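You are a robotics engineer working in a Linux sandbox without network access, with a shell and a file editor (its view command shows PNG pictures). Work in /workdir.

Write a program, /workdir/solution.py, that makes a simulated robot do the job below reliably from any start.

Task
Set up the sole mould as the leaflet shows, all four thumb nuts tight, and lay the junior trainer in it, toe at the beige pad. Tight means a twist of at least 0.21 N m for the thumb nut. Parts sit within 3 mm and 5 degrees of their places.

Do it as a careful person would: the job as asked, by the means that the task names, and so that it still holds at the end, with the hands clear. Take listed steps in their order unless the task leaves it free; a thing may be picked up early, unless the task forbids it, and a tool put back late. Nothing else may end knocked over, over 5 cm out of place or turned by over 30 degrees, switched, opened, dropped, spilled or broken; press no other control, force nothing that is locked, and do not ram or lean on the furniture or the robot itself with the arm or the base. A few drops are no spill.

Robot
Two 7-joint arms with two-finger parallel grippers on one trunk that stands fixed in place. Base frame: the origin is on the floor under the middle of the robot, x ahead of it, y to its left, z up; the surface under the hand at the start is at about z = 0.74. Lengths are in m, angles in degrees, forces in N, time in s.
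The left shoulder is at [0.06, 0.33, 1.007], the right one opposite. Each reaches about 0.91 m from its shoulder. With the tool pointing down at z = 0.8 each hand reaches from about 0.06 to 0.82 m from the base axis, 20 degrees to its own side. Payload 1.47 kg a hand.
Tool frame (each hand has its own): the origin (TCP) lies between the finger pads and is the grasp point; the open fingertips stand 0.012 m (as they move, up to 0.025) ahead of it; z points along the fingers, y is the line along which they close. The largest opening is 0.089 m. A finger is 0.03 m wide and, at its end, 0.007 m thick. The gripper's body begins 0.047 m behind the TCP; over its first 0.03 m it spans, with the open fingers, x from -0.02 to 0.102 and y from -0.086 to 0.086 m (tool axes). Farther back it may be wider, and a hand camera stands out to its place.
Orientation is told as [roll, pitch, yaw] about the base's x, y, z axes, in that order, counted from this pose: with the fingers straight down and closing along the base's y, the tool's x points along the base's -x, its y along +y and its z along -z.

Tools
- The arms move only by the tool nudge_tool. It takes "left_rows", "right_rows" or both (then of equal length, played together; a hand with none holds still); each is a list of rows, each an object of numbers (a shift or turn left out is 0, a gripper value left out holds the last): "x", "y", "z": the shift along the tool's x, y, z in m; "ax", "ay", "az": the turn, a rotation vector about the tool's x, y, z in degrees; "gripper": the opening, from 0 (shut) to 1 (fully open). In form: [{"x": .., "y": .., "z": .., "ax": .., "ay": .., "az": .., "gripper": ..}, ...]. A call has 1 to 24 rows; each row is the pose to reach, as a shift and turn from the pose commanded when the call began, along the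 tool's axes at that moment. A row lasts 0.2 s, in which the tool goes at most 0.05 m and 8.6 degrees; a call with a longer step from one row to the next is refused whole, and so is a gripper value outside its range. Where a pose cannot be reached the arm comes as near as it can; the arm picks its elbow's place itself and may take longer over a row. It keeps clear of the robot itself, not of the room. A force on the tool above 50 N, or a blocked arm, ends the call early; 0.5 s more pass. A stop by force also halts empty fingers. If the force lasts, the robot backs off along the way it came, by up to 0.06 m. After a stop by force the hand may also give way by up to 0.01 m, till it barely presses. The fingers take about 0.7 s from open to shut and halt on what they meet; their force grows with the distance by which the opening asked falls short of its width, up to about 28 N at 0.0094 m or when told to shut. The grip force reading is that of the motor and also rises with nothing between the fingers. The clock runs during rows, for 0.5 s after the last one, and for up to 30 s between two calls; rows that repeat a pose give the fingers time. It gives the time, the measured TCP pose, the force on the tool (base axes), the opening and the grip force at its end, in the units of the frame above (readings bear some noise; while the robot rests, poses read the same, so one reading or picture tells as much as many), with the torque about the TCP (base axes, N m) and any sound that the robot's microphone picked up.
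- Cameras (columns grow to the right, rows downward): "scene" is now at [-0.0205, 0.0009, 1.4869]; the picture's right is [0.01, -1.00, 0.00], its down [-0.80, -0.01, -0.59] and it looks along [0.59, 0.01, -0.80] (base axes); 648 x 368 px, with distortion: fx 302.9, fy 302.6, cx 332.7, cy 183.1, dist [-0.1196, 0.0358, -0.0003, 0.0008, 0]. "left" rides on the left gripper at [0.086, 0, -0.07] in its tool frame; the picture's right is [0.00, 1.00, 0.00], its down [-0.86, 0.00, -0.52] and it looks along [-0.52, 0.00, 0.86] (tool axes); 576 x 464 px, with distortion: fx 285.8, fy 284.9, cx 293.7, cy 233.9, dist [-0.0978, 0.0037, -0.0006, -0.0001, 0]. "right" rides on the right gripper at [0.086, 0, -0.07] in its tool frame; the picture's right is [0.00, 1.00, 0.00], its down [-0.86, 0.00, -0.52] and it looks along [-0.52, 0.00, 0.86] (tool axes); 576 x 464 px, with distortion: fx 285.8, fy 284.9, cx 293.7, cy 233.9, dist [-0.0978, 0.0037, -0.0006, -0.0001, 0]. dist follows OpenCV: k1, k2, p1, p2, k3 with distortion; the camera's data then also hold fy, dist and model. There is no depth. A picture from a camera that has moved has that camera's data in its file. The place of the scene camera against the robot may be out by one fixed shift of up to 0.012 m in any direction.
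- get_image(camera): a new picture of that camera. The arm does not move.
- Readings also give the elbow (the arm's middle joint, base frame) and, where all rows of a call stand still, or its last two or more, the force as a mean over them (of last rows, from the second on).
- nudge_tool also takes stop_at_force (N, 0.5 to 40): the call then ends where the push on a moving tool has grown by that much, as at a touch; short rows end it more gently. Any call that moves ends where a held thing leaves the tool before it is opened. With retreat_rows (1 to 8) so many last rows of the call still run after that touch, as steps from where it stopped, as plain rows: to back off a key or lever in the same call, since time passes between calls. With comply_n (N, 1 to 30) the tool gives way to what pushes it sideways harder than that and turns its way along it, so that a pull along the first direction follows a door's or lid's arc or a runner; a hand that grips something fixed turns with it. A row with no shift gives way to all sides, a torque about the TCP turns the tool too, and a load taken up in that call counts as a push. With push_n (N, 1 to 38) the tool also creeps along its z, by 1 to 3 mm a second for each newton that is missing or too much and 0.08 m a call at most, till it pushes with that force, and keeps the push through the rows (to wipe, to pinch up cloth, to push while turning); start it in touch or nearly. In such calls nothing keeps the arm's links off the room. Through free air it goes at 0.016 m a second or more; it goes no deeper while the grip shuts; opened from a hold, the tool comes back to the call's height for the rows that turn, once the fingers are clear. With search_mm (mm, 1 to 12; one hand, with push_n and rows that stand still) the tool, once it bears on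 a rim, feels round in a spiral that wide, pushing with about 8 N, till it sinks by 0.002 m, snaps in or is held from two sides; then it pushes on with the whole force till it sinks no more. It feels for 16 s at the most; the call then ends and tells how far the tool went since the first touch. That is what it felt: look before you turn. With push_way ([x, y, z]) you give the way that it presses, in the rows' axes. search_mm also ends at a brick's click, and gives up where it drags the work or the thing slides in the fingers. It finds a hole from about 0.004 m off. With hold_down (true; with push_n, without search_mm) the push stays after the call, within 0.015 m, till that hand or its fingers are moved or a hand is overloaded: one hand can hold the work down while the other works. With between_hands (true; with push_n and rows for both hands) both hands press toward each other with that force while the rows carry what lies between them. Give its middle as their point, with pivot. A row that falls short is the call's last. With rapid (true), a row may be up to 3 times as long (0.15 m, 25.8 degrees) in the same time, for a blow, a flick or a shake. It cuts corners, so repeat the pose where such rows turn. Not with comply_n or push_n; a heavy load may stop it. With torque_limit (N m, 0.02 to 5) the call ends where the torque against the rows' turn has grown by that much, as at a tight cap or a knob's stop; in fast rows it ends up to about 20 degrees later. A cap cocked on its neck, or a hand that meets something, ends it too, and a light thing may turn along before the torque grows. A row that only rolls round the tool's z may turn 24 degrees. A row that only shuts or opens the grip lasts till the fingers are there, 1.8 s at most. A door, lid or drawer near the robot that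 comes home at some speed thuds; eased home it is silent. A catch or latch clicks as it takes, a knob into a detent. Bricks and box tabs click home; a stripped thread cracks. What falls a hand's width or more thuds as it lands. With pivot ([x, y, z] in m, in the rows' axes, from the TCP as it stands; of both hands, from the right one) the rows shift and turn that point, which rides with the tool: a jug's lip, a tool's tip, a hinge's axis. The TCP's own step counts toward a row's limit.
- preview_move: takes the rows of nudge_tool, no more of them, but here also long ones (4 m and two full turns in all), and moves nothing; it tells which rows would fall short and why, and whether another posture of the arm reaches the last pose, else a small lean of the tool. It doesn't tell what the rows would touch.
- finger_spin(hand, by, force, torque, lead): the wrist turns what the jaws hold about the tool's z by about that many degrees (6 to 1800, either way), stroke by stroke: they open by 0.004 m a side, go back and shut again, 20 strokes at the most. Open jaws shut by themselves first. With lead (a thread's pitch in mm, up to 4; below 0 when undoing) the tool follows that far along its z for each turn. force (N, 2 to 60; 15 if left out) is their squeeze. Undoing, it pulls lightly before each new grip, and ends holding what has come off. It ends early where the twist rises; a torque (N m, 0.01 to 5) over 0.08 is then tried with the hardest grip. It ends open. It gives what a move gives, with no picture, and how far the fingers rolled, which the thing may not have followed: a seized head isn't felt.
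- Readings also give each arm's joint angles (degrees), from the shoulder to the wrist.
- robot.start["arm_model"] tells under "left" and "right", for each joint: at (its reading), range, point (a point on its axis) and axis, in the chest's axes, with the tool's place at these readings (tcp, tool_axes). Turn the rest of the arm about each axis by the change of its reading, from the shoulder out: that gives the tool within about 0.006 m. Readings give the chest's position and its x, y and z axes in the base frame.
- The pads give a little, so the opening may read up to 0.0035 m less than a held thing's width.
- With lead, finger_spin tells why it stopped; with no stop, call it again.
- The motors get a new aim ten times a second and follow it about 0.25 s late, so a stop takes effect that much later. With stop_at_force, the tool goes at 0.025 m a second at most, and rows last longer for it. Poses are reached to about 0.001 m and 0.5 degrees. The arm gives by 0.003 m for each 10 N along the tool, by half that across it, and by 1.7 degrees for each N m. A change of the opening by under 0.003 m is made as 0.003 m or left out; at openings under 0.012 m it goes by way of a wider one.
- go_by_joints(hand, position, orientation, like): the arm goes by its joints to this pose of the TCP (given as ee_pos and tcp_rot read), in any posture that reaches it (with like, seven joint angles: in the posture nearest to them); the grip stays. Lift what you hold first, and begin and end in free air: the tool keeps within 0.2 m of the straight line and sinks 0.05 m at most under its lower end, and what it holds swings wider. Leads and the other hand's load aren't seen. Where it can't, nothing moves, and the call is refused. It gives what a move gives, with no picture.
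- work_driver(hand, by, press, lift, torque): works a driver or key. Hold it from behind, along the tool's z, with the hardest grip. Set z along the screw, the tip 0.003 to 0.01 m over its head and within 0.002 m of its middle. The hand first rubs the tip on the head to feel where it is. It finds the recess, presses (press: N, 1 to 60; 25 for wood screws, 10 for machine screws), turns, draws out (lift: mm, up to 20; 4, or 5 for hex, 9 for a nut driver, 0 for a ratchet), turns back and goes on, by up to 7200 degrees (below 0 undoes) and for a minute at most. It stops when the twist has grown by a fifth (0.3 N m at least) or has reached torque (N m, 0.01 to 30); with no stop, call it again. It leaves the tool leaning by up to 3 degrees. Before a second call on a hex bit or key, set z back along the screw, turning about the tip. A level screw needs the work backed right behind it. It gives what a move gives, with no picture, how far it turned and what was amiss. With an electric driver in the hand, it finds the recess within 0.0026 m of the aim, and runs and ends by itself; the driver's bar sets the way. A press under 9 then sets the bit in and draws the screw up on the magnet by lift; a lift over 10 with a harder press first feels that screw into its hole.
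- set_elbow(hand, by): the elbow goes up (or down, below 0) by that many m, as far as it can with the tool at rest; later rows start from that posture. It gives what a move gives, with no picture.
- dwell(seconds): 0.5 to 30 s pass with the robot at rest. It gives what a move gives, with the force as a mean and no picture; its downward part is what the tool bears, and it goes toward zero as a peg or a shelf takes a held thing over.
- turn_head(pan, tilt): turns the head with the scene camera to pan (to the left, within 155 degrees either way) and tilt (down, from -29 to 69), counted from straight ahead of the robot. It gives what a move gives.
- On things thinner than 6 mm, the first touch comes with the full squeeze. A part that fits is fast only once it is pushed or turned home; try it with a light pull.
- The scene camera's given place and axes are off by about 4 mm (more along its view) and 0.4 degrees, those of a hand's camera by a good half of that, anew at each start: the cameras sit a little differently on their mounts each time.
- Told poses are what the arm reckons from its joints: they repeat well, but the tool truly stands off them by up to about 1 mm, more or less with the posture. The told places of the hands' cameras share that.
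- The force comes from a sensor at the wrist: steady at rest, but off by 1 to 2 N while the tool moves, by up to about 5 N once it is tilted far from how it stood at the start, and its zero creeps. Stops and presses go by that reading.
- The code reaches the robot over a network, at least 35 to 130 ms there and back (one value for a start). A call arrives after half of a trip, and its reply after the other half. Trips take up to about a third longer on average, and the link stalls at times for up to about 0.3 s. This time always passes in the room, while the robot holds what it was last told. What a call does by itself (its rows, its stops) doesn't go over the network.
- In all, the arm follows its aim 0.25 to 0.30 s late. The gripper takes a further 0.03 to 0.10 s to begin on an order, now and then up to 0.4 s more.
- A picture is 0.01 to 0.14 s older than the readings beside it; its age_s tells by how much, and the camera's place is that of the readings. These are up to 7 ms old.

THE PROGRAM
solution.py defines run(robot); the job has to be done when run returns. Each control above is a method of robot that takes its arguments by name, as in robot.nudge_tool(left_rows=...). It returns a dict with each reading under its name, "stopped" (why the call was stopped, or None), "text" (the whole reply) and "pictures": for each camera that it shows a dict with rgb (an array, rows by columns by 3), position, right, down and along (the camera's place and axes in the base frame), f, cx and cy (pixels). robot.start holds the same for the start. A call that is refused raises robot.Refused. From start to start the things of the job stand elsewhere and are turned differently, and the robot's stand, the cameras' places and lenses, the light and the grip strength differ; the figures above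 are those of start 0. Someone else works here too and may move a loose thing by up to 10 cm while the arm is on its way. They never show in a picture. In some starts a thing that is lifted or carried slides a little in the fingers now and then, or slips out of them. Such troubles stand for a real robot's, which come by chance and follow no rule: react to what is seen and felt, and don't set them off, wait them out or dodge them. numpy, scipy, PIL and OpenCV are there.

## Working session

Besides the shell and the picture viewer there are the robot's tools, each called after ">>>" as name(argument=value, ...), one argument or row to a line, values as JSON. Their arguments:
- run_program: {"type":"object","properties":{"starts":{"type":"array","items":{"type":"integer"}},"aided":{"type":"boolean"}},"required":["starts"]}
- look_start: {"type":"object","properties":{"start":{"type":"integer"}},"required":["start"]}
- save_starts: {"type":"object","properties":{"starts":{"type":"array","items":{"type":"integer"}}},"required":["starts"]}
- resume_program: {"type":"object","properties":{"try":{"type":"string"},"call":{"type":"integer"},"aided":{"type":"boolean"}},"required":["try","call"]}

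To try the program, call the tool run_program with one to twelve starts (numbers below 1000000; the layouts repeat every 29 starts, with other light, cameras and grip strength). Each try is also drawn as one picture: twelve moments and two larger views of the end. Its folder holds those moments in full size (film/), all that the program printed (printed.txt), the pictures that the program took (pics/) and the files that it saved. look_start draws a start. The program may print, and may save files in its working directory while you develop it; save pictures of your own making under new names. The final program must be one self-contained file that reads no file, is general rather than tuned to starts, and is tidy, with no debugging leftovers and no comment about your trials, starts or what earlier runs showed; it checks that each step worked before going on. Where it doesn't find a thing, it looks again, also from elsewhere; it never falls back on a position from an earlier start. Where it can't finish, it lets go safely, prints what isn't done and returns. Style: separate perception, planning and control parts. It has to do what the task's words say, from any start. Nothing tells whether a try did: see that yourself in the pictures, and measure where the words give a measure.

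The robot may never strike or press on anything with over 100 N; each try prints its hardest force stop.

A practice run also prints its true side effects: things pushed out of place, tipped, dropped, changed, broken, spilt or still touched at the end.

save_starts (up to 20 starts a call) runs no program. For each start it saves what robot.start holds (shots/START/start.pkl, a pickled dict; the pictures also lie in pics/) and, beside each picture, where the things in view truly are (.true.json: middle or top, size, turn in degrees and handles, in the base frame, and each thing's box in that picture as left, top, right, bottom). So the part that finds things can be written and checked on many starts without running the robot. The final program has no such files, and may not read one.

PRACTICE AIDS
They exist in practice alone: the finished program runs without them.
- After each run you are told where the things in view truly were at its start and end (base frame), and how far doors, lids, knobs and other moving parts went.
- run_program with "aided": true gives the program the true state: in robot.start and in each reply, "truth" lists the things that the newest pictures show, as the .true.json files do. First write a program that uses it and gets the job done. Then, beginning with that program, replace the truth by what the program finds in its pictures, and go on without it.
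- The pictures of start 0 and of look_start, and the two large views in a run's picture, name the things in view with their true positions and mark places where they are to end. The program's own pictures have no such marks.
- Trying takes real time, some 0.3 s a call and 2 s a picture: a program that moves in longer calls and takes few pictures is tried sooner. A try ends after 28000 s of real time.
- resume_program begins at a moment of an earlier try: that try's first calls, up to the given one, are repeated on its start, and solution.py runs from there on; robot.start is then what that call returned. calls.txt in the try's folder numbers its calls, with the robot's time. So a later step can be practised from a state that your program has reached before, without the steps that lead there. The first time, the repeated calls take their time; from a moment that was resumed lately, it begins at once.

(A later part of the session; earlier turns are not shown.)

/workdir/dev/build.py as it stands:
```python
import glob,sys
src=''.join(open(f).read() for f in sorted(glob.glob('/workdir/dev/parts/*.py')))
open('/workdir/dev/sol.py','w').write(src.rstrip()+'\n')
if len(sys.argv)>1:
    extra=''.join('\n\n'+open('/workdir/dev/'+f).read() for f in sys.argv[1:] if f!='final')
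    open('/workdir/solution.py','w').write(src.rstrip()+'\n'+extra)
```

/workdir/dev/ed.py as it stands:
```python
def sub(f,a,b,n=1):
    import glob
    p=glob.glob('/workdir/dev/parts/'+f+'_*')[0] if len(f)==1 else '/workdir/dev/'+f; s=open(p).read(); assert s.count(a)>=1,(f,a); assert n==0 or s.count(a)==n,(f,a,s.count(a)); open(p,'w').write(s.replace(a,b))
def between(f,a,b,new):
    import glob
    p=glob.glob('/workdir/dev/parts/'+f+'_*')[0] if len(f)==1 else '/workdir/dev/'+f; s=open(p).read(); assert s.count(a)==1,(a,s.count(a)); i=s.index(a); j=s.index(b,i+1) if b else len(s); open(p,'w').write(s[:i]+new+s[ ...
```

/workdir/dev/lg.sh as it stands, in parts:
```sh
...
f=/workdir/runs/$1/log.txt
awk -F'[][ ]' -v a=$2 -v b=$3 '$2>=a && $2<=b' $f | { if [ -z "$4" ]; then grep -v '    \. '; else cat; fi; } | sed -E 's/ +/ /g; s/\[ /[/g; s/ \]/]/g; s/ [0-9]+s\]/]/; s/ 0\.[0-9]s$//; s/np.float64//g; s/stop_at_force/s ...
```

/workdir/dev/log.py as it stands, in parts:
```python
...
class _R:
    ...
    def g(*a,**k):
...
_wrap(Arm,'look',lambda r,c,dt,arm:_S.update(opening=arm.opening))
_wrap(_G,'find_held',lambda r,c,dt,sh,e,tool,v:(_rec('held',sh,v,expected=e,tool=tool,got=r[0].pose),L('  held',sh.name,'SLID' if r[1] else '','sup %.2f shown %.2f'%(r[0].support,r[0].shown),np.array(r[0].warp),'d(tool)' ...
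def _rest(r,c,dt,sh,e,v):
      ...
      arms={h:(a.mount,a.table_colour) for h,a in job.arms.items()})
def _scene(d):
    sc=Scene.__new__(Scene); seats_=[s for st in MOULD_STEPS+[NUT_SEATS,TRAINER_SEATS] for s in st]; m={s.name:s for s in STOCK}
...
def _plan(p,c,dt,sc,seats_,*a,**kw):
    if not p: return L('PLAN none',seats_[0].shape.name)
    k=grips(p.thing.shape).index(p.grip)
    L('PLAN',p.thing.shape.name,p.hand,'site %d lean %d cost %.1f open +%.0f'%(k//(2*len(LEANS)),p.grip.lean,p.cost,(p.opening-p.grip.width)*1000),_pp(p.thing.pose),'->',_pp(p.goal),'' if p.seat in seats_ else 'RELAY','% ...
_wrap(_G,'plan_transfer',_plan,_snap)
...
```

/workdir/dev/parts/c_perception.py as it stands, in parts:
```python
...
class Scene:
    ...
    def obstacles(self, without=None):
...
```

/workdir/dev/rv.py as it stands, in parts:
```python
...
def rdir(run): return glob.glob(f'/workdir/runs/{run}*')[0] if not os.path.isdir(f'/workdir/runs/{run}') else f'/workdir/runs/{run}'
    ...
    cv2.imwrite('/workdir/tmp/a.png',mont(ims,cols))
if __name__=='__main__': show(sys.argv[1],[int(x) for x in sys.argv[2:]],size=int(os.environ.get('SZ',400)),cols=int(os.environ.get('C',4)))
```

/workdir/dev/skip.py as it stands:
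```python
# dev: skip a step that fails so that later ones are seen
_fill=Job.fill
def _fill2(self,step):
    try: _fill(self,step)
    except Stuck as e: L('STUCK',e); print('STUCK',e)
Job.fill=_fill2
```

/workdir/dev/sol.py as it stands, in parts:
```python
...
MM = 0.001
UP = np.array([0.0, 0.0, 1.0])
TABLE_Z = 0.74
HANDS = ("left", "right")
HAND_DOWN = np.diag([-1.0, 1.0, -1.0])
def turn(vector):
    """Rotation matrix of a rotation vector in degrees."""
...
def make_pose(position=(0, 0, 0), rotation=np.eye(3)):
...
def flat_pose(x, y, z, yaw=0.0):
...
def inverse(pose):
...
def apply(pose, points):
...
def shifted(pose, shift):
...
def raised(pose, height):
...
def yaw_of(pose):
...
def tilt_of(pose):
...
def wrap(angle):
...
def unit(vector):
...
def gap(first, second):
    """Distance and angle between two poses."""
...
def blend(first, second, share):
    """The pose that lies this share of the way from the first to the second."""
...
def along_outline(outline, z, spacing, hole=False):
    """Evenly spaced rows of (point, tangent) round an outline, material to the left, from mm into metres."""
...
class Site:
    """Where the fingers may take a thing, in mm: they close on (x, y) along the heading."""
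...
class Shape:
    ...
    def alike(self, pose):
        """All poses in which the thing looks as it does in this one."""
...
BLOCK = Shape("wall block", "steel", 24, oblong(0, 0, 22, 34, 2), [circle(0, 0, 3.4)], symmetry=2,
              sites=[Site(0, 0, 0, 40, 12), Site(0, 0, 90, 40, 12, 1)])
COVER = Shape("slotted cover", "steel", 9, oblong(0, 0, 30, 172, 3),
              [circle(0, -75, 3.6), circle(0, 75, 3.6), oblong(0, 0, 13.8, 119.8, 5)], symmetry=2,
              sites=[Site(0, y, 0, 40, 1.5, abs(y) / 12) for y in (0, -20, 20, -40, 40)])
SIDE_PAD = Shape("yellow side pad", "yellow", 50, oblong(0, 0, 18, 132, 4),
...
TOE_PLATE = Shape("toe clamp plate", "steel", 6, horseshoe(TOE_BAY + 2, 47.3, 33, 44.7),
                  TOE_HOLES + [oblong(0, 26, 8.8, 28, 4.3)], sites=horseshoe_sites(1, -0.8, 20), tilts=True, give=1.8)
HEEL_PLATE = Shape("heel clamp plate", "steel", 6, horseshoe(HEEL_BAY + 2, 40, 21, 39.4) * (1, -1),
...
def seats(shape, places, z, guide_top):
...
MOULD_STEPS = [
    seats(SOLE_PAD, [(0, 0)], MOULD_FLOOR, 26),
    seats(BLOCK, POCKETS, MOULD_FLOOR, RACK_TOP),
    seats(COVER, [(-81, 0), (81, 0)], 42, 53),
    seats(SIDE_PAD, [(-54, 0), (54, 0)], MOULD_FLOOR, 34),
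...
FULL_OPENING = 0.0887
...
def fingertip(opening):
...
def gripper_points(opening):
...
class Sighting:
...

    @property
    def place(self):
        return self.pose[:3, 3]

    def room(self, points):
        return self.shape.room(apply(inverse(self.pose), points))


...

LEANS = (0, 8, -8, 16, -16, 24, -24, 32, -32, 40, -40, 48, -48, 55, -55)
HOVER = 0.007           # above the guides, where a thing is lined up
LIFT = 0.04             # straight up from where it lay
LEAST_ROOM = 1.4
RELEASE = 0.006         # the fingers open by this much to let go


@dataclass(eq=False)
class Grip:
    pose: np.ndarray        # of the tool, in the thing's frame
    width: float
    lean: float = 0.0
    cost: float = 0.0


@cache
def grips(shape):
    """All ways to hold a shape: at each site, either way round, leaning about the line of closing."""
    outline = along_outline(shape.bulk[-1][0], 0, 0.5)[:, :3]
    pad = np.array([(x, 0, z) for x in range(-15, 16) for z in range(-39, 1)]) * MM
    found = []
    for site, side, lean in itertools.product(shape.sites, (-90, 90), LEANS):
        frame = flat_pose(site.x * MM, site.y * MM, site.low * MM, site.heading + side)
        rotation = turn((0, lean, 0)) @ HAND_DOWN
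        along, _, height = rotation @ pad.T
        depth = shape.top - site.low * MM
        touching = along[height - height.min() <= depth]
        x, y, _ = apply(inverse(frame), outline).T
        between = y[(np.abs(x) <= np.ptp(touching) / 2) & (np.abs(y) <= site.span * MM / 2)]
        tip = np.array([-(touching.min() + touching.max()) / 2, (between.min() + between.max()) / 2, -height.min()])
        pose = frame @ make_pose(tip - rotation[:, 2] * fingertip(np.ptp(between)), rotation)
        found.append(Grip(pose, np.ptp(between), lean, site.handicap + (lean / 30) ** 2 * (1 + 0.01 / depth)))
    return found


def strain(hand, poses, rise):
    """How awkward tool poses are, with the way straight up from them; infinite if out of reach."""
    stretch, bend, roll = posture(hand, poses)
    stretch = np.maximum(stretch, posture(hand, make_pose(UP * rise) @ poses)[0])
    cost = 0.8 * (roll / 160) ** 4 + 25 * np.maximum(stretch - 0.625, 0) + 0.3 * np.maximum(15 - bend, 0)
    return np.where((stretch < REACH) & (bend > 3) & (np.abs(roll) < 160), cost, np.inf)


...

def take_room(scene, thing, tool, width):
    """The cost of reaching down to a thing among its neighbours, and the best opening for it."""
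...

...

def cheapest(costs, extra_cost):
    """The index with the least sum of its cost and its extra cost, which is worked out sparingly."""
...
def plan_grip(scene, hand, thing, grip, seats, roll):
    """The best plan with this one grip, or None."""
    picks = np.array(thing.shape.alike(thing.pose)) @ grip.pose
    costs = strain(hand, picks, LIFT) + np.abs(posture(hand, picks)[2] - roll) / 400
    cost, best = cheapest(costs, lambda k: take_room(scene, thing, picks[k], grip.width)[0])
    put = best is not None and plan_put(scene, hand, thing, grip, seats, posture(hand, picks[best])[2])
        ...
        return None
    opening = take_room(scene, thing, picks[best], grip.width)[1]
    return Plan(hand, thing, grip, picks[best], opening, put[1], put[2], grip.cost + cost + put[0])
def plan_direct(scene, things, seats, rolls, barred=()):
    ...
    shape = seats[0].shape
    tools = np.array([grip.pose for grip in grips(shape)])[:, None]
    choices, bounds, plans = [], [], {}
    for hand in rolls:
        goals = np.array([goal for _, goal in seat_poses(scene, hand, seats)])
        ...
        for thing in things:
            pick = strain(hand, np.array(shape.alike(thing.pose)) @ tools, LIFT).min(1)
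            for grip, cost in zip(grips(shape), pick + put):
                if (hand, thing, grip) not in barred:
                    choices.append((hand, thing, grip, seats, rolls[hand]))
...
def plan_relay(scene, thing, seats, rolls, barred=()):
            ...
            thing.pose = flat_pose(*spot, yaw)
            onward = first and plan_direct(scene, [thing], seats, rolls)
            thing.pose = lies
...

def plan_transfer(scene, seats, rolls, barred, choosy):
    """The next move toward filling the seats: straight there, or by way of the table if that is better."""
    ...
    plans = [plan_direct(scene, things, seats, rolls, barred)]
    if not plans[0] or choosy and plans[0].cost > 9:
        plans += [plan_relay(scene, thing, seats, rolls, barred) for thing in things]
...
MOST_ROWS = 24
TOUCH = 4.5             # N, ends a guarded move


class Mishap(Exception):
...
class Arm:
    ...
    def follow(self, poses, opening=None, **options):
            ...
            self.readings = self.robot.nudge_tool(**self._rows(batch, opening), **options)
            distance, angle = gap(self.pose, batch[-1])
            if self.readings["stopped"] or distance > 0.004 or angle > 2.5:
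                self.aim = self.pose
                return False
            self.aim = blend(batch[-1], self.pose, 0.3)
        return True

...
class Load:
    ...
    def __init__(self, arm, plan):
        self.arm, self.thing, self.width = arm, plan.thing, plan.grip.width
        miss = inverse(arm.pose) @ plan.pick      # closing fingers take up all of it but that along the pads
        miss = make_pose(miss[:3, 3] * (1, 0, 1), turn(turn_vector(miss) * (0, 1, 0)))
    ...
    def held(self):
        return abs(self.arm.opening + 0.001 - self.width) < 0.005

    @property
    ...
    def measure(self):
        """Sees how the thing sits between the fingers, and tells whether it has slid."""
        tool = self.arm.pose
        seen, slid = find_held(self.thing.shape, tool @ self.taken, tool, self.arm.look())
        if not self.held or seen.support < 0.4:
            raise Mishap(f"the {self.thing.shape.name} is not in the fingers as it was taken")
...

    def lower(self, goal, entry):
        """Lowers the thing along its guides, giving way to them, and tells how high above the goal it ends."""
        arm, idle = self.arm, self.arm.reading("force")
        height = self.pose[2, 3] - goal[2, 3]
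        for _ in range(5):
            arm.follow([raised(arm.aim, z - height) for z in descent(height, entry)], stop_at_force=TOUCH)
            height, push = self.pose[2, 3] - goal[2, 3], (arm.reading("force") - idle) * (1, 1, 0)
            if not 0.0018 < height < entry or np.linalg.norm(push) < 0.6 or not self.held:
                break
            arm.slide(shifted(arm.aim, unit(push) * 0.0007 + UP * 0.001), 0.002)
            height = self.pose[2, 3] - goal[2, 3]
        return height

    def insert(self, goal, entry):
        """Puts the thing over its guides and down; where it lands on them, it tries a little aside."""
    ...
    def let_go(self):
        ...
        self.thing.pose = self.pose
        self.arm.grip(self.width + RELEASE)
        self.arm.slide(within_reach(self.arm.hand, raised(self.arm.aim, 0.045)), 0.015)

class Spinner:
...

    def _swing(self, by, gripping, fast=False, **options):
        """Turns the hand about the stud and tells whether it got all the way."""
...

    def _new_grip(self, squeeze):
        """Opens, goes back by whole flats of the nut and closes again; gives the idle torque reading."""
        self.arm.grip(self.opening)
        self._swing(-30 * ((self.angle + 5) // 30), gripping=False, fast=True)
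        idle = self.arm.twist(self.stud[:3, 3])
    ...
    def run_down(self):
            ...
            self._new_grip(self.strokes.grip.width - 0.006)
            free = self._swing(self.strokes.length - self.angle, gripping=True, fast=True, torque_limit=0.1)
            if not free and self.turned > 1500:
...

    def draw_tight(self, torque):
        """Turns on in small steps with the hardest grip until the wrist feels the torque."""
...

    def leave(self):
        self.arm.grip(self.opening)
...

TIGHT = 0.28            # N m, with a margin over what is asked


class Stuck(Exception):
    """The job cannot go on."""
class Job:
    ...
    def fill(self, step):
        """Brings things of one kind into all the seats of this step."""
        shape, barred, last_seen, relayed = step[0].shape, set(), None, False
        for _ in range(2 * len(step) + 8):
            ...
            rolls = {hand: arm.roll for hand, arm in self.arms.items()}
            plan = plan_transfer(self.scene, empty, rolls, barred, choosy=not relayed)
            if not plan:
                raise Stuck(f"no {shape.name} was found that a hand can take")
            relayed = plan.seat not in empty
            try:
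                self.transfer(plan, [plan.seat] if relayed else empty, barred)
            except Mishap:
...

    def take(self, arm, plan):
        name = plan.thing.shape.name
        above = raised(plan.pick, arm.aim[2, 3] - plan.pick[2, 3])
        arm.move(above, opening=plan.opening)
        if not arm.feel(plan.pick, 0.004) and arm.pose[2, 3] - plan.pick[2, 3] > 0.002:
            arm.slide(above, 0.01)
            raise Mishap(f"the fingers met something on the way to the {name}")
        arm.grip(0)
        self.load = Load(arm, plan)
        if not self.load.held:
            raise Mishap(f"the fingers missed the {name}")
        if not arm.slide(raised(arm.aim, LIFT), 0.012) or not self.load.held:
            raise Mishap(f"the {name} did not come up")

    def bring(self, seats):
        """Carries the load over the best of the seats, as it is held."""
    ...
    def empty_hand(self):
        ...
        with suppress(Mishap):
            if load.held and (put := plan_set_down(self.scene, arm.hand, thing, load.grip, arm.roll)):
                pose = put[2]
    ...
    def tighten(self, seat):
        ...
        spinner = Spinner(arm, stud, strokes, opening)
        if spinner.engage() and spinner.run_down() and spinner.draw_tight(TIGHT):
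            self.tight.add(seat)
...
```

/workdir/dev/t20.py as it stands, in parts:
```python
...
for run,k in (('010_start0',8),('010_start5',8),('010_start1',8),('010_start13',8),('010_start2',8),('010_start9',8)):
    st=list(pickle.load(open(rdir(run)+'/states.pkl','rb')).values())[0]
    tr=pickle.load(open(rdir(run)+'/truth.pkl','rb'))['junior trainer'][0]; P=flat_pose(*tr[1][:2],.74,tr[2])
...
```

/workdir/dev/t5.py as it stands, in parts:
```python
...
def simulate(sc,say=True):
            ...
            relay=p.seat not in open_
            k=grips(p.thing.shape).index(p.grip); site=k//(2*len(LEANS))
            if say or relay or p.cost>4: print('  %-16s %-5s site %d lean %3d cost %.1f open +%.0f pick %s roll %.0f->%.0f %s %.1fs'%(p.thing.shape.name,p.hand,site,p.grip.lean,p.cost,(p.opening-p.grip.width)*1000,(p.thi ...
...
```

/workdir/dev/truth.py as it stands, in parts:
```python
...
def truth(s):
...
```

```bash
cd /workdir/dev; cat truth.py; python3 - <<'E'
from truth import *
import numpy as np, collections
D=collections.defaultdict(list)
for s in range(29):
    for t in truth(s):
        if 'centre' in t:
            c=np.array(t['centre']); D[t['name']].append((min(np.hypot(c[0]-.06,c[1]-y) for y in (.33,-.33)),c[0],abs(c[1])))
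for k,v in D.items():
    v=np.array(v); print(k,len(v),'r',np.percentile(v[:,0],[0,50,75,90,100]).round(3),'x',np.percentile(v[:,1],[0,100]),'|y|',np.percentile(v[:,2],[0,100]))
E
```

```text
import json, pickle, numpy as np
def truth(s):
    out=[]
    for c in ('scene','left','right'):
        for t in json.load(open(f'/workdir/shots/{s}/pics/000_{c}.true.json'))['things']:
            if not any(o['name']==t['name'] and o.get('centre')==t.get('centre') for o in out): out.append(t)
    return out
def start(s): return pickle.load(open(f'/workdir/shots/{s}/start.pkl','rb'))
brown sole pad 29 r [0.409 0.437 0.457 0.475 0.505] x [0.466 0.545] |y| [0.172 0.426]
wall block 174 r [0.297 0.691 0.736 0.778 0.838] x [0.351 0.895] |y| [0.006 0.671]
slotted cover 58 r [0.554 0.622 0.655 0.75  0.797] x [0.58  0.856] |y| [0.033 0.316]
yellow side pad 58 r [0.365 0.418 0.458 0.479 0.571] x [0.402 0.559] |y| [0.021 0.315]
grey heel pad 29 r [0.34  0.386 0.411 0.432 0.46 ] x [0.397 0.483] |y| [0.105 0.326]
beige toe pad 29 r [0.487 0.551 0.561 0.57  0.623] x [0.533 0.671] |y| [0.099 0.319]
heel clamp plate 29 r [0.348 0.389 0.418 0.489 0.677] x [0.393 0.686] |y| [0.24  0.628]
toe clamp plate 29 r [0.485 0.549 0.567 0.698 0.823] x [0.536 0.856] |y| [0.219 0.583]
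junior trainer 29 r [0.416 0.501 0.524 0.558 0.59 ] x [0.465 0.634] |y| [0.329 0.561]
```

```bash
cd /workdir/dev; python3 - <<'E'
from ed import *
between('e','LEANS = ','def strain(','''LEANS = (0, 8, -8, 16, -16, 24, -24, 32, -32, 40, -40, 48, -48, 55, -55)
SKEWS = (0, 12, -12, 24, -24, 36, -36)
HOVER = 0.007           # above the guides, where a thing is lined up
LIFT = 0.04             # straight up from where it lay
LEAST_ROOM = 1.4
RELEASE = 0.006         # the fingers open by this much to let go


@dataclass(eq=False)
class Grip:
    pose: np.ndarray                # of the tool, in the thing's frame
    width: float
    lean: float = 0.0
    cost: float = 0.0
    approach: np.ndarray = None     # the tool's pose before the closing fingers turn the thing square
    skew: float = 0.0


def site_grips(shape, site, side, lean):
    """The grip at this site and, for far things, the same one from somewhat aside."""
    outline = along_outline(shape.bulk[-1][0], 0, 0.5)[:, :3]
    pad = np.array([(x, 0, z) for x in range(-15, 16) for z in range(-39, 1)]) * MM
    frame = flat_pose(site.x * MM, site.y * MM, site.low * MM, site.heading + side)
    rotation = turn((0, lean, 0)) @ HAND_DOWN
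    along, _, height = rotation @ pad.T
    depth = shape.top - site.low * MM
    touching = along[height - height.min() <= depth]
    x, y, _ = apply(inverse(frame), outline).T
    between = y[(np.abs(x) <= np.ptp(touching) / 2) & (np.abs(y) <= site.span * MM / 2)]
    tip = np.array([-(touching.min() + touching.max()) / 2, (between.min() + between.max()) / 2, -height.min()])
    tool = make_pose(tip - rotation[:, 2] * fingertip(np.ptp(between)), rotation)
    cost = site.handicap + (lean / 30) ** 2 * (1 + 0.01 / depth)
    return [Grip(frame @ tool, np.ptp(between), lean, cost + 7 * np.sqrt(abs(skew)),
                 frame @ flat_pose(0, 0, 0, skew) @ tool, skew)
            for skew in (SKEWS if abs(lean) >= 40 and shape.symmetry else [0])]


@cache
def grips(shape):
    """All ways to hold a shape: at each site, either way round, leaning about the line of closing."""
    return [grip for site, side, lean in itertools.product(shape.sites, (-90, 90), LEANS)
            if not 0 < abs(lean) < site.least_lean for grip in site_grips(shape, site, side, lean)]


''')
between('e','def take_room(','def cheapest(','''def take_room(scene, thing, tool, grip):
    """The cost of reaching down to a thing among its neighbours, and the best opening for it."""
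    tool = raised(tool, thing.shape.give * MM)
    shut = room_for(apply(tool, gripper_points(grip.width)), scene.obstacles(without=thing))
    choices = []
    for extra, handicap in ((0.015, 0.0), (0.010, 0.3), (0.007, 0.6)):
        opening = min(grip.width + extra + 0.0006 * abs(grip.skew), FULL_OPENING)
        room = min(shut, room_for(apply(tool, gripper_points(opening)), scene.obstacles()))
        choices.append((crowding(room) + handicap, opening))
        if room >= min(shut, 4.5):
            break
    return min(choices)


def put_room(scene, thing, tool, width):
    """The cost of letting go with the tool at this pose; a thin thing may be let go a little higher."""
    tool = raised(tool, 2.5 * thing.shape.give * MM)
    return crowding(min(room_for(apply(tool, gripper_points(opening)), scene.obstacles(without=thing))
                        for opening in (width, width + RELEASE)))


''')
sub('e','thing.shape.alike(thing.pose)) @ grip.pose','thing.shape.alike(thing.pose)) @ grip.approach')
sub('e','take_room(scene, thing, picks[k], grip.width)','take_room(scene, thing, picks[k], grip)')
sub('e','take_room(scene, thing, picks[best], grip.width)','take_room(scene, thing, picks[best], grip)')
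sub('e','''    tools = np.array([grip.pose for grip in grips(shape)])[:, None]
''','''    tools = np.array([grip.pose for grip in grips(shape)])[:, None]
    approaches = np.array([grip.approach for grip in grips(shape)])[:, None]
''')
sub('e','np.array(shape.alike(thing.pose)) @ tools, LIFT)','np.array(shape.alike(thing.pose)) @ approaches, LIFT)')
sub('e','''                if (hand, thing, grip) not in barred:''','''                if (hand, thing, grip) not in barred and not (grip.skew and seats[0].entry):''')
sub('e','onward = first and plan_direct(scene, [thing], seats, rolls)','onward = first and plan_direct(scene, [thing], seats, rolls, barred)')
sub('e','def plan_transfer(scene, seats, rolls, barred, choosy):','def plan_transfer(scene, seats, rolls, barred):')
sub('e','if not plans[0] or choosy and plans[0].cost > 9:','if not plans[0] or plans[0].cost > 9:')
sub('b','''              sites=[Site(0, 0, 0, 40, 12), Site(0, 0, 90, 40, 12, 1)])''','''              sites=[Site(0, 0, 0, 40, 12), Site(0, 0, 90, 40, 12, 1), Site(0, 9, 0, 40, 12, 12)])''')
sub('b','''sites=[Site(0, y, 0, 40, 1.5, abs(y) / 12) for y in (0, -20, 20, -40, 40)])''','''sites=[Site(0, y, 0, 40, 1.5, abs(y) / 12) for y in (0, -20, 20, -40, 40)] + [Site(0, 65, 0, 40, 1.5, 25)])''')
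E
python3 build.py; cat > t21.py <<'E'
from t_det import *; from truth import truth
import collections
rng=np.random.default_rng(0); C=collections.defaultdict(collections.Counter); bad=[]
for s in range(29):
    for t in truth(s):
        sh=NAMES.get(t['name'])
        if not sh or 'centre' not in t: continue
        G=grips(sh); A=np.array([g.approach for g in G])[:,None]; cost=np.array([g.cost for g in G]); sk=np.array([g.skew!=0 for g in G])
        for k in range(30):
            a=rng.uniform(0,7); r=rng.uniform(.03,.1); c=np.array(t['centre'][:2])+r*np.array([np.cos(a),np.sin(a)])
            if min(np.hypot(c[0]-.06,c[1]-y) for y in (.33,-.33))<.68: C[sh.name]['near']+=1; continue
            P=flat_pose(*c,.74,t['yaw']+rng.uniform(-8,8))
            b=np.min([strain(h,np.array(sh.alike(P))@A,LIFT).min(1) for h in HANDS],0)+cost
            key='none' if not np.isfinite(b).any() else 'skew' if sk[b.argmin()] else 'odd' if b.min()>20 else 'ok'
            C[sh.name][key]+=1
            if key=='none': bad.append((sh.name[:5],round(min(np.hypot(c[0]-.06,c[1]-y) for y in (.33,-.33)),2)))
for k,v in C.items(): print(k,dict(v))
print(sorted(collections.Counter(bad).items()))
E
time python3 t21.py | sed 's/np.float64//g'
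```

```text
sole pad {'near': 870}
wall block {'near': 2215, 'ok': 2898, 'none': 49, 'skew': 57, 'odd': 1}
slotted cover {'skew': 100, 'ok': 396, 'near': 1239, 'none': 4, 'odd': 1}
yellow side pad {'near': 1740}
grey heel pad {'near': 870}
beige toe pad {'near': 858, 'ok': 12}
heel clamp plate {'near': 849, 'ok': 15, 'skew': 3, 'odd': 3}
toe clamp plate {'near': 745, 'ok': 101, 'none': 7, 'skew': 9, 'odd': 8}
junior trainer {'near': 870}
[(('slott', (0.88)), 3), (('slott', (0.89)), 1), (('toe c', (0.88)), 1), (('toe c', (0.89)), 2), (('toe c', (0.9)), 2), (('toe c', (0.92)), 2), (('wall ', (0.87)), 1), (('wall ', (0.88)), 7), (('wall ', (0.89)), 21), (('wall ', (0.9)), 12), (('wall ', (0.91)), 5), (('wall ', (0.92)), 2), (('wall ', (0.93)), 1)]
real	0m3.780s
user	0m3.887s
sys	0m0.044s
```

```bash
cd /workdir/dev; grep -h -o "STOP .*" ../runs/010*/log.txt | cut -c1-110 | sed -E 's/[0-9.]+/#/g' | sort | uniq -c | sort -rn | head; python3 - <<'E'
from ed import *
sub('f','''            distance, angle = gap(self.pose, batch[-1])
            if self.readings["stopped"] or distance > 0.004 or angle > 2.5:
                self.aim = self.pose
                return False
            self.aim = blend(batch[-1], self.pose, 0.3)
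''','''            if self.readings["stopped"]:
                self.aim = self.pose
                return False
            distance, angle = gap(self.pose, batch[-1])
            self.aim = blend(batch[-1], self.pose, 0.3 / max(1, distance / 0.002))
            if distance > 0.008 or angle > 4:
                return False
''')
sub('f','''    @property
    def roll(self):''','''    @property
    def gripping(self):
        """Whether there is anything between fingers that were told to shut."""
        return self.opening > 0.004

    @property
    def roll(self):''')
sub('f','''        self.arm, self.thing, self.width = arm, plan.thing, plan.grip.width
''','''        self.arm, self.thing = arm, plan.thing
        self.width = arm.opening if plan.grip.skew else plan.grip.width
''')
sub('f','''        return abs(self.arm.opening + 0.001 - self.width) < 0.005
''','''        return self.arm.gripping and abs(self.arm.opening - self.width) < 0.004 + 0.15 * self.width
''')
sub('f','''        tool = self.arm.pose
        seen, slid = find_held(self.thing.shape, tool @ self.taken, tool, self.arm.look())
''','''        tool, squash = self.arm.pose, max(99 - 100 * self.arm.opening / self.width, 0)
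        seen, slid = find_held(self.thing.shape, tool @ self.taken, tool, self.arm.look(), squash)
''')
between('f','    def lower(','    def insert(','''    def lower(self, goal, entry):
        """Lowers the thing along its guides, giving way to them, and tells how high above the goal it ends."""
        arm, idle, stalls = self.arm, self.arm.reading("force"), 0
        while True:
            before = self.pose[2, 3] - goal[2, 3]
            arm.follow([raised(arm.aim, z - before) for z in descent(before, entry)], stop_at_force=TOUCH)
            height, push = self.pose[2, 3] - goal[2, 3], (arm.reading("force") - idle) * (1, 1, 0)
            stalls += before - height < 0.003
            if stalls == 3 or not self.held or not 0.0018 + self.thing.shape.give * MM < height < entry:
                return height
            arm.slide(shifted(arm.aim, unit(push) * 0.0007 * min(np.linalg.norm(push), 1) + UP * 0.001), 0.002)

''')
sub('f','''        self.arm.grip(self.width + RELEASE)
''','''        self.arm.grip(max(self.width, self.arm.opening) + RELEASE)
''')
between('f','    def _swing(','    def _new_grip','''    def _swing(self, by, gripping, pace, **options):
        """Turns the hand about the stud at so many degrees a row and tells whether it got all the way."""
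        pace = min(pace, 7.5) if self.strokes.grip.lean else pace
        steps = np.linspace(0, by, int(abs(by) / pace) + 2)[1:]
        done = self.arm.follow([self._tool(self.angle + step, step * gripping) for step in steps],
                               rapid=bool(pace > 8), **options)
        reached = -yaw_of(inverse(self.stud) @ self.arm.aim @ inverse(self.strokes.grip.pose))
        made = by / 2 + wrap(reached - self.angle - by / 2)
        self.angle += made
        self.turned += made * gripping
        return done

''')
sub('f','gripping=False, fast=True)','gripping=False, pace=20)')
sub('f','gripping=True, fast=True, torque_limit=0.1)','gripping=True, pace=20, torque_limit=0.1)')
between('f','    def draw_tight(','    def leave(','''    def draw_tight(self):
        """Turns on slowly with the hardest grip, until two fresh grips have each met the full torque."""
        met = 0
        for torque in TIGHTENING:
            idle = self._new_grip(0)
            eased = max(idle - self.arm.twist(self.stud[:3, 3]), 0.0)
            by = min(self.strokes.length - self.angle, 60)
            met += not self._swing(by, gripping=True, pace=3, torque_limit=float(torque + eased)) and self.arm.gripping
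            if met == 2:
                return True
        return False

''')
sub('f','''TOUCH = 4.5             # N, ends a guarded move
''','''TOUCH = 4.5             # N, ends a guarded move
TIGHTENING = (0.3, 0.3, 0.28, 0.28, 0.26, 0.26, 0.25, 0.25)     # N m; less each time for fingers that slip
''')
sub('g','''TIGHT = 0.28            # N m, with a margin over what is asked


''','\n')
sub('g','spinner.draw_tight(TIGHT)','spinner.draw_tight()')
sub('g','shape, barred, last_seen, relayed = step[0].shape, set(), None, False','shape, barred, last_seen = step[0].shape, set(), None')
sub('g','barred, choosy=not relayed)','barred)')
sub('g','''            relayed = plan.seat not in empty
            try:
                self.transfer(plan, [plan.seat] if relayed else empty, barred)''','''            try:
                self.transfer(plan, empty if plan.seat in empty else [plan.seat], barred)''')
between('g','    def take(self','    def bring(','''    def take(self, arm, plan):
        above = raised(plan.pick, arm.aim[2, 3] - plan.pick[2, 3])
        arm.move(above, opening=plan.opening)
        if arm.feel(plan.pick, 0.004) or arm.pose[2, 3] - plan.pick[2, 3] < 0.002:
            arm.grip(0)
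        load = Load(arm, plan)
        if not load.held or arm.opening > plan.opening - 0.003:
            arm.grip(plan.opening)
            arm.slide(above, 0.01)
            raise Mishap(f"the fingers did not close on the {plan.thing.shape.name}")
        self.load = load
        if not arm.slide(raised(arm.aim, LIFT), 0.012) or not load.held:
            raise Mishap(f"the {plan.thing.shape.name} did not come up")

''')
sub('g','if load.held and (put :=','if arm.gripping and (put :=')
sub('log.py','lambda r,c,dt,sh,e,tool,v:(_rec','lambda r,c,dt,sh,e,tool,v,q:(_rec')
sub('log.py','''    k=grips(p.thing.shape).index(p.grip)
''','')
sub('log.py',"""'site %d lean %d cost %.1f open +%.0f'%(k//(2*len(LEANS)),p.grip.lean,""","""'at %s lean %d skew %d cost %.1f open +%.0f'%((p.grip.pose[:2,3]*1000).round(),p.grip.lean,p.grip.skew,""")
sub('t5.py',"k=grips(p.thing.shape).index(p.grip); site=k//(2*len(LEANS))","site=p.grip.skew")
E
python3 build.py log.py skip.py; cat > t22.py <<'E'
from rv import *; import time
import sol; src=open('log.py').read(); exec(src[src.index('def _scene'):src.index('_ST={}')])
from t5 import simulate
def first_scene(run,k=0): return _scene(list(pickle.load(open(rdir(run)+'/states.pkl','rb')).values())[k])[0]
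if __name__=='__main__':
  for run in sys.argv[1:]:
    print(run); simulate(first_scene(run),say=False)
E
python3 t22.py 010_start0 010_start9 010_start13 010_start1| sed 's/np.int64//g'
```

```text
     33 STOP stopped in row # (left hand): the force on the tool changed by as much as was asked; the commanded pose n
     16 STOP stopped in row # (right hand): the force on the tool changed by as much as was asked; the commanded pose 
      9 STOP stopped in row # (left hand): the held thing left the tool; the commanded pose is now the measured one 
      6 STOP stopped in row # (left hand): the torque grew by the amount asked; the commanded pose is now the measured
      5 STOP stopped in row # (right hand): the held thing left the tool; the commanded pose is now the measured one 
      5 STOP stopped in row # (left hand): the force on the tool changed by as much as was asked; the commanded pose 
      3 STOP stopped in row # (right hand): the force on the tool passed its limit at # N (the readings are from afte
      2 STOP stopped in row # (right hand): the force on the tool changed by as much as was asked; the commanded pose
      2 STOP stopped in row # (left hand): the torque grew by the amount asked; the commanded pose is now the measure
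      2 STOP stopped in row # (left hand): the force on the tool passed its limit at # N (the readings are from after
010_start0
  wall block       left  site 0 lean  32 cost 6.1 open +15 pick [888. 322.] roll 31->94 RELAY [500. 216.] 1.4s
  toe clamp plate  left  site 0 lean   0 cost 22.2 open +15 pick [635. 567.] roll -40->-36 RELAY [528. 268.] 0.7s
  strokes ('left', 0, (120), (270)) 0.5s
  strokes ('left', 8, (60), (150)) 0.5s
  strokes ('left', 0, (105), (270)) 1.0s
  strokes ('left', 0, (90), (270)) 1.0s
010_start9
  wall block       left  site 0 lean  16 cost 5.2 open +15 pick [846. 367.] roll -3->-84 RELAY [524. 200.] 1.4s
  strokes ('left', 16, (45), (120)) 0.3s
  strokes ('left', 24, (30), (90)) 0.2s
  strokes ('left', 0, (105), (270)) 0.9s
  strokes ('left', 0, (105), (270)) 1.0s
010_start13
   NO PLAN toe clamp plate [(array([856.55, 539.7 , 739.18]), -170, 0)]
  thumb nut        right site 0 lean  48 cost 6.6 open +15 pick [ 910. -181.] roll 21->52  0.0s
  strokes ('left', 16, (45), (120)) 0.3s
  strokes ('left', 24, (30), (90)) 0.3s
  strokes ('left', 0, (105), (270)) 1.0s
  strokes ('left', 0, (105), (270)) 1.0s
010_start1
  wall block       right site 0 lean  24 cost 8.4 open +15 pick [756. -91.] roll 60->114 RELAY [496. 144.] 5.1s
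  strokes ('left', 0, (120), (270)) 0.5s
  strokes ('right', 0, (165), (270)) 0.5s
  strokes ('left', 0, (90), (270)) 1.0s
  strokes ('left', 0, (90), (270)) 1.0s
```

```bash
cd /workdir/dev; cat > t23.py <<'E'
from t22 import *
for run in ('010_start0','010_start13'):
    sc=first_scene(run); t=[x for x in sc.loose if x.shape is TOE_PLATE][0]; print(run,t.place,yaw_of(t.pose),tilt_of(t.pose),sc.moulds['left'][:3,3])
    for g in grips(TOE_PLATE):
        if abs(g.pose[0,3])>.03 or g.skew: continue
        P=t.pose@g.approach; st=[float(strain(h,P,LIFT)) for h in HANDS]
        put=[float(strain(h,sc.moulds[h]@MOULD_STEPS[6][0].pose@g.pose,.028)) for h in HANDS]
        if np.isfinite(st+put).any():
            tool=raised(P,.0018)
            print('  ',g.lean,np.array(st),'put',np.array(put),take_room(sc,t,P,g),'low %.1f'%(1000*(apply(tool,gripper_points(g.width))[:,2].min()-TABLE_Z)),'w %.1f'%(g.width*1000),[round(room_for(apply(tool,gripper_points(g.width+e)),sc.obstacles()),1) for e in (.007,.015)])
E
python3 t23.py | sed 's/np.float..//g'; grep -h "PLAN toe" ../runs/010_start{0,13}/log.txt | cut -c1-170
```

```text
010_start0 [0.63 0.57 0.74] -26.675756988216737 0.7184877442718764 [0.55 0.06 0.74]
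   0 [0.34  inf] put [0.2 inf] (inf, (0.06947064822316981)) low 0.2 w 54.5 [(2.6), (6.1)]
   24 [inf inf] put [ inf 0.14] (inf, (0.06837506521341943)) low 0.3 w 53.4 [(3.3), (7.0)]
   -24 [0.25  inf] put [0.15  inf] (inf, (0.06837506521341943)) low 0.3 w 53.4 [(3.3), (7.0)]
   32 [inf inf] put [ inf 0.03] (inf, (0.06837506521341943)) low 0.3 w 53.4 [(3.3), (7.3)]
   -32 [0.21  inf] put [0.13  inf] (inf, (0.06837506521341943)) low 0.3 w 53.4 [(3.3), (7.3)]
   40 [inf inf] put [ inf 0.04] (inf, (0.06837506521341943)) low 0.3 w 53.4 [(3.3), (7.3)]
   -40 [0.16  inf] put [0.11  inf] (inf, (0.06837506521341943)) low -1.8 w 53.4 [(-5.5), (-5.5)]
   48 [inf inf] put [ inf 0.05] (inf, (0.06837506521341943)) low 0.3 w 53.4 [(3.3), (7.3)]
   -48 [0.69  inf] put [0.09  inf] (inf, (0.06837506521341943)) low -17.3 w 53.4 [(-51.9), (-51.9)]
   55 [inf inf] put [ inf 0.06] (inf, (0.06837506521341943)) low 0.3 w 53.4 [(3.3), (6.5)]
   -55 [1.14  inf] put [0.08  inf] (inf, (0.06837506521341943)) low -30.6 w 53.4 [(-91.7), (-91.7)]
   0 [0.01  inf] put [0.02  inf] (inf, (0.06947064822316981)) low 0.2 w 54.5 [(2.6), (6.1)]
   24 [0.02  inf] put [0.04  inf] (inf, (0.06837506521341943)) low 0.3 w 53.4 [(3.3), (7.0)]
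   -24 [inf inf] put [ inf 0.32] (inf, (0.06837506521341943)) low 0.3 w 53.4 [(3.3), (7.0)]
   32 [0.02  inf] put [0.05  inf] (inf, (0.06837506521341943)) low 0.3 w 53.4 [(3.3), (7.3)]
   -32 [inf inf] put [ inf 0.18] (inf, (0.06837506521341943)) low 0.3 w 53.4 [(3.3), (7.3)]
   40 [0.03  inf] put [0.06  inf] (inf, (0.06837506521341943)) low 0.3 w 53.4 [(3.3), (7.3)]
   -40 [inf inf] put [ inf 0.15] (inf, (0.06837506521341943)) low -2.7 w 53.4 [(-8.1), (-8.1)]
   48 [0.61  inf] put [0.07  inf] (inf, (0.06837506521341943)) low 0.3 w 53.4 [(3.3), (7.3)]
   -48 [inf inf] put [ inf 0.13] (inf, (0.06837506521341943)) low -18.1 w 53.4 [(-54.4), (-54.4)]
   55 [1.11  inf] put [0.08  inf] (inf, (0.06837506521341943)) low 0.3 w 53.4 [(3.3), (6.5)]
   -55 [inf inf] put [inf 0.1] (inf, (0.06837506521341943)) low -31.4 w 53.4 [(-94.1), (-94.1)]
010_start13 [0.86 0.54 0.74] -169.56444688774917 0.2570075236054793 [0.61 0.06 0.74]
   -24 [inf inf] put [0.48  inf] (inf, (0.06837506521341943)) low 0.1 w 53.4 [(3.3), (6.9)]
   32 [0.09  inf] put [inf inf] (inf, (0.06837506521341943)) low 0.1 w 53.4 [(3.3), (7.3)]
   -32 [inf inf] put [0.26  inf] (inf, (0.06837506521341943)) low 0.1 w 53.4 [(3.3), (7.3)]
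   40 [1.76  inf] put [inf inf] (inf, (0.06837506521341943)) low 0.1 w 53.4 [(3.3), (7.3)]
   -40 [inf inf] put [0.11  inf] (inf, (0.06837506521341943)) low -2.2 w 53.4 [(-6.5), (-6.5)]
   -48 [inf inf] put [0.09  inf] (inf, (0.06837506521341943)) low -17.6 w 53.4 [(-52.9), (-52.9)]
   -55 [inf inf] put [0.08  inf] (inf, (0.06837506521341943)) low -30.9 w 53.4 [(-92.7), (-92.7)]
   24 [inf inf] put [0.37  inf] (inf, (0.06837506521341943)) low 0.1 w 53.4 [(3.3), (6.9)]
   32 [inf inf] put [0.18  inf] (inf, (0.06837506521341943)) low 0.1 w 53.4 [(3.3), (7.3)]
   40 [inf inf] put [0.06  inf] (inf, (0.06837506521341943)) low 0.1 w 53.4 [(3.3), (7.3)]
   48 [inf inf] put [0.07  inf] (inf, (0.06837506521341943)) low 0.1 w 53.4 [(3.3), (7.2)]
   55 [inf inf] put [0.08  inf] (inf, (0.06837506521341943)) low 0.1 w 53.4 [(3.0), (6.2)]
[277 446s] PLAN toe clamp plate left site 1 lean 0 cost 1.0 open +15 [635.29 566.79 741.23] yaw -26.7 tilt 0.0 -> [675.03  60.83 799.4 ] yaw -89.9 tilt 0.1  0.1s
[295 477s] PLAN toe clamp plate left site 1 lean 0 cost 1.0 open +15 [638.95 575.82 740.46] yaw -26.8 tilt 0.1 -> [675.03  60.83 799.4 ] yaw -89.9 tilt 0.1  0.0s
[313 507s] PLAN toe clamp plate left site 1 lean 0 cost 1.0 open +15 [647.49 589.68 740.43] yaw -27.7 tilt 0.2 -> [675.03  60.83 799.4 ] yaw -89.9 tilt 0.1  0.0s
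[329 532s] PLAN toe clamp plate left site 1 lean 8 cost 1.4 open +15 [651.98 595.02 740.14] yaw -27.8 tilt 0.5 -> [675.03  60.83 799.4 ] yaw -89.9 tilt 0.1  0.0s
[340 548s] PLAN toe clamp plate left site 0 lean 8 cost 1.2 open +15 [651.42 594.8  741.18] yaw -27.2 tilt 0.0 -> [675.03  60.83 799.4 ] yaw -89.9 tilt 0.1  0.0s
[359 577s] PLAN toe clamp plate left site 1 lean 0 cost 1.0 open +15 [641.92 590.09 740.29] yaw -34.2 tilt 0.1 -> [675.03  60.83 799.4 ] yaw -89.9 tilt 0.1  0.0s
[377 607s] PLAN toe clamp plate left site 1 lean 0 cost 1.0 open +15 [649.66 599.76 740.51] yaw -34.9 tilt 0.1 -> [675.03  60.83 799.4 ] yaw -89.9 tilt 0.1  0.0s
[395 637s] PLAN toe clamp plate left site 1 lean 0 cost 1.0 open +15 [661.41 616.81 740.35] yaw -40.4 tilt 0.3 -> [675.03  60.83 799.4 ] yaw -89.9 tilt 0.1  0.0s
[322 485s] PLAN toe clamp plate left site 1 lean 32 cost 21.0 open +15 [855.94 539.28 739.84] yaw -169.7 tilt 0.0 -> [ 636. -152.  740.] yaw 180.0 tilt 0.0 RELAY 0.9s
[340 514s] PLAN toe clamp plate left site 7 lean 16 cost 15.2 open +15 [ 636.93 -152.57  739.73] yaw 179.7 tilt 0.0 -> [726.12  59.43 798.61] yaw -90.1 tilt 0.1  0.3s
[350 528s] PLAN toe clamp plate right site 1 lean -8 cost 7.6 open +15 [ 638.16 -154.13  739.55] yaw 179.0 tilt 0.1 -> [ 636.8  -151.86  739.47] yaw -60.0 tilt 0.0 RELAY 
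[366 560s] PLAN toe clamp plate left site 5 lean 16 cost 14.9 open +15 [ 637.18 -150.89  739.34] yaw -119.9 tilt 0.1 -> [726.12  59.43 798.61] yaw -90.1 tilt 0.1  0.2s
[377 578s] PLAN toe clamp plate right site 1 lean -8 cost 7.5 open +15 [ 637.32 -152.15  739.71] yaw -120.3 tilt 0.1 -> [ 636.8  -151.86  739.47] yaw -60.0 tilt 0.0 RELAY
[393 609s] PLAN toe clamp plate left site 8 lean 16 cost 14.9 open +15 [ 636.97 -151.9   739.34] yaw -119.7 tilt 0.1 -> [726.12  59.43 798.61] yaw -90.1 tilt 0.1  0.2s
[404 627s] PLAN toe clamp plate right site 1 lean -8 cost 7.6 open +15 [ 637.4  -151.37  739.54] yaw -120.0 tilt 0.0 -> [ 636.8  -151.86  739.47] yaw -60.0 tilt 0.0 RELAY
[420 658s] PLAN toe clamp plate right site 8 lean 16 cost 15.1 open +15 [ 636.86 -151.06  739.23] yaw -120.0 tilt 0.1 -> [726.84  59.6  798.06] yaw -90.0 tilt 0.1  0.2s
[436 684s] PLAN toe clamp plate right site 2 lean 0 cost 7.7 open +15 [ 641.43 -149.4   739.26] yaw -121.1 tilt 0.1 -> [ 636.8  -151.86  739.47] yaw -60.0 tilt 0.0 RELAY 
[452 706s] PLAN toe clamp plate left site 1 lean 24 cost 3.8 open +15 [ 637.3  -152.23  739.57] yaw -59.9 tilt 0.1 -> [726.12  59.43 798.61] yaw -90.1 tilt 0.1  0.0s
```

```bash
cd /workdir/dev; python3 - <<'E'
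from ed import *
sub('b','-0.8, 20), tilts=True, give=1.8)','-1.2, 20), tilts=True, give=3)',2)
sub('e','2.5 * thing.shape.give * MM','1.5 * thing.shape.give * MM')
sub('f','not 0.0018 + self.thing.shape.give * MM < height < entry','not max(1.8, self.thing.shape.give) * MM < height < entry')
E
python3 build.py log.py skip.py; python3 t22.py 010_start0 010_start13 010_start5 010_start2 | sed 's/np.int64//g' | grep -v strokes; python3 -c "
import ast;ast.parse(open('/workdir/solution.py').read())"
```

```text
010_start0
  wall block       left  site 0 lean  32 cost 6.1 open +15 pick [888. 322.] roll 31->94 RELAY [500. 216.] 1.4s
010_start13
  toe clamp plate  left  site 0 lean  32 cost 38.0 open +15 pick [857. 540.] roll 4->-55 RELAY [ 636. -152.] 0.4s
  toe clamp plate  right site 0 lean   0 cost 5.4 open +15 pick [ 636. -152.] roll 15->-102 RELAY [ 637. -152.] 0.7s
  thumb nut        right site 0 lean  48 cost 6.6 open +15 pick [ 910. -181.] roll 21->52  0.0s
010_start5
010_start2
```

```bash
cd /workdir/dev; python3 - <<'E'
from ed import *
between('e','def plan_relay(','def plan_transfer(','''def plan_relay(scene, thing, seats, rolls, barred):
    """A plan that lays the thing on the table so that it can be taken to a seat from there."""
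    shape, lies, plans = thing.shape, thing.pose, []
    for spot in itertools.islice(free_spots(scene, thing, scene.fixtures[0].place - (0.06, 0, 0)), 8):
        for yaw in table_yaws(shape):
            first = plan_direct(scene, [thing], [table_seat(scene, shape, spot, yaw)], rolls, barred)
            thing.pose = flat_pose(*spot, yaw)
            onward = first and plan_direct(scene, [thing], seats, rolls, barred)
            thing.pose = lies
            if onward:
                first.cost = 0.6 * first.cost + onward.cost + 3
                plans.append(first)
        if any(plan.cost < 15 + 0.6 * plan.grip.cost for plan in plans):
            break
    return min(plans, key=lambda plan: plan.cost, default=None)


''')
E
python3 build.py log.py skip.py; python3 t22.py 010_start13 | sed 's/np.int64//g' | grep -v strokes
```

```text
010_start13
  toe clamp plate  left  site 0 lean  32 cost 38.0 open +15 pick [857. 540.] roll 4->-55 RELAY [ 636. -152.] 0.4s
  toe clamp plate  right site 0 lean   0 cost 5.4 open +15 pick [ 636. -152.] roll 15->-102 RELAY [ 637. -152.] 0.6s
  thumb nut        right site 0 lean  48 cost 6.6 open +15 pick [ 910. -181.] roll 21->52  0.0s
```

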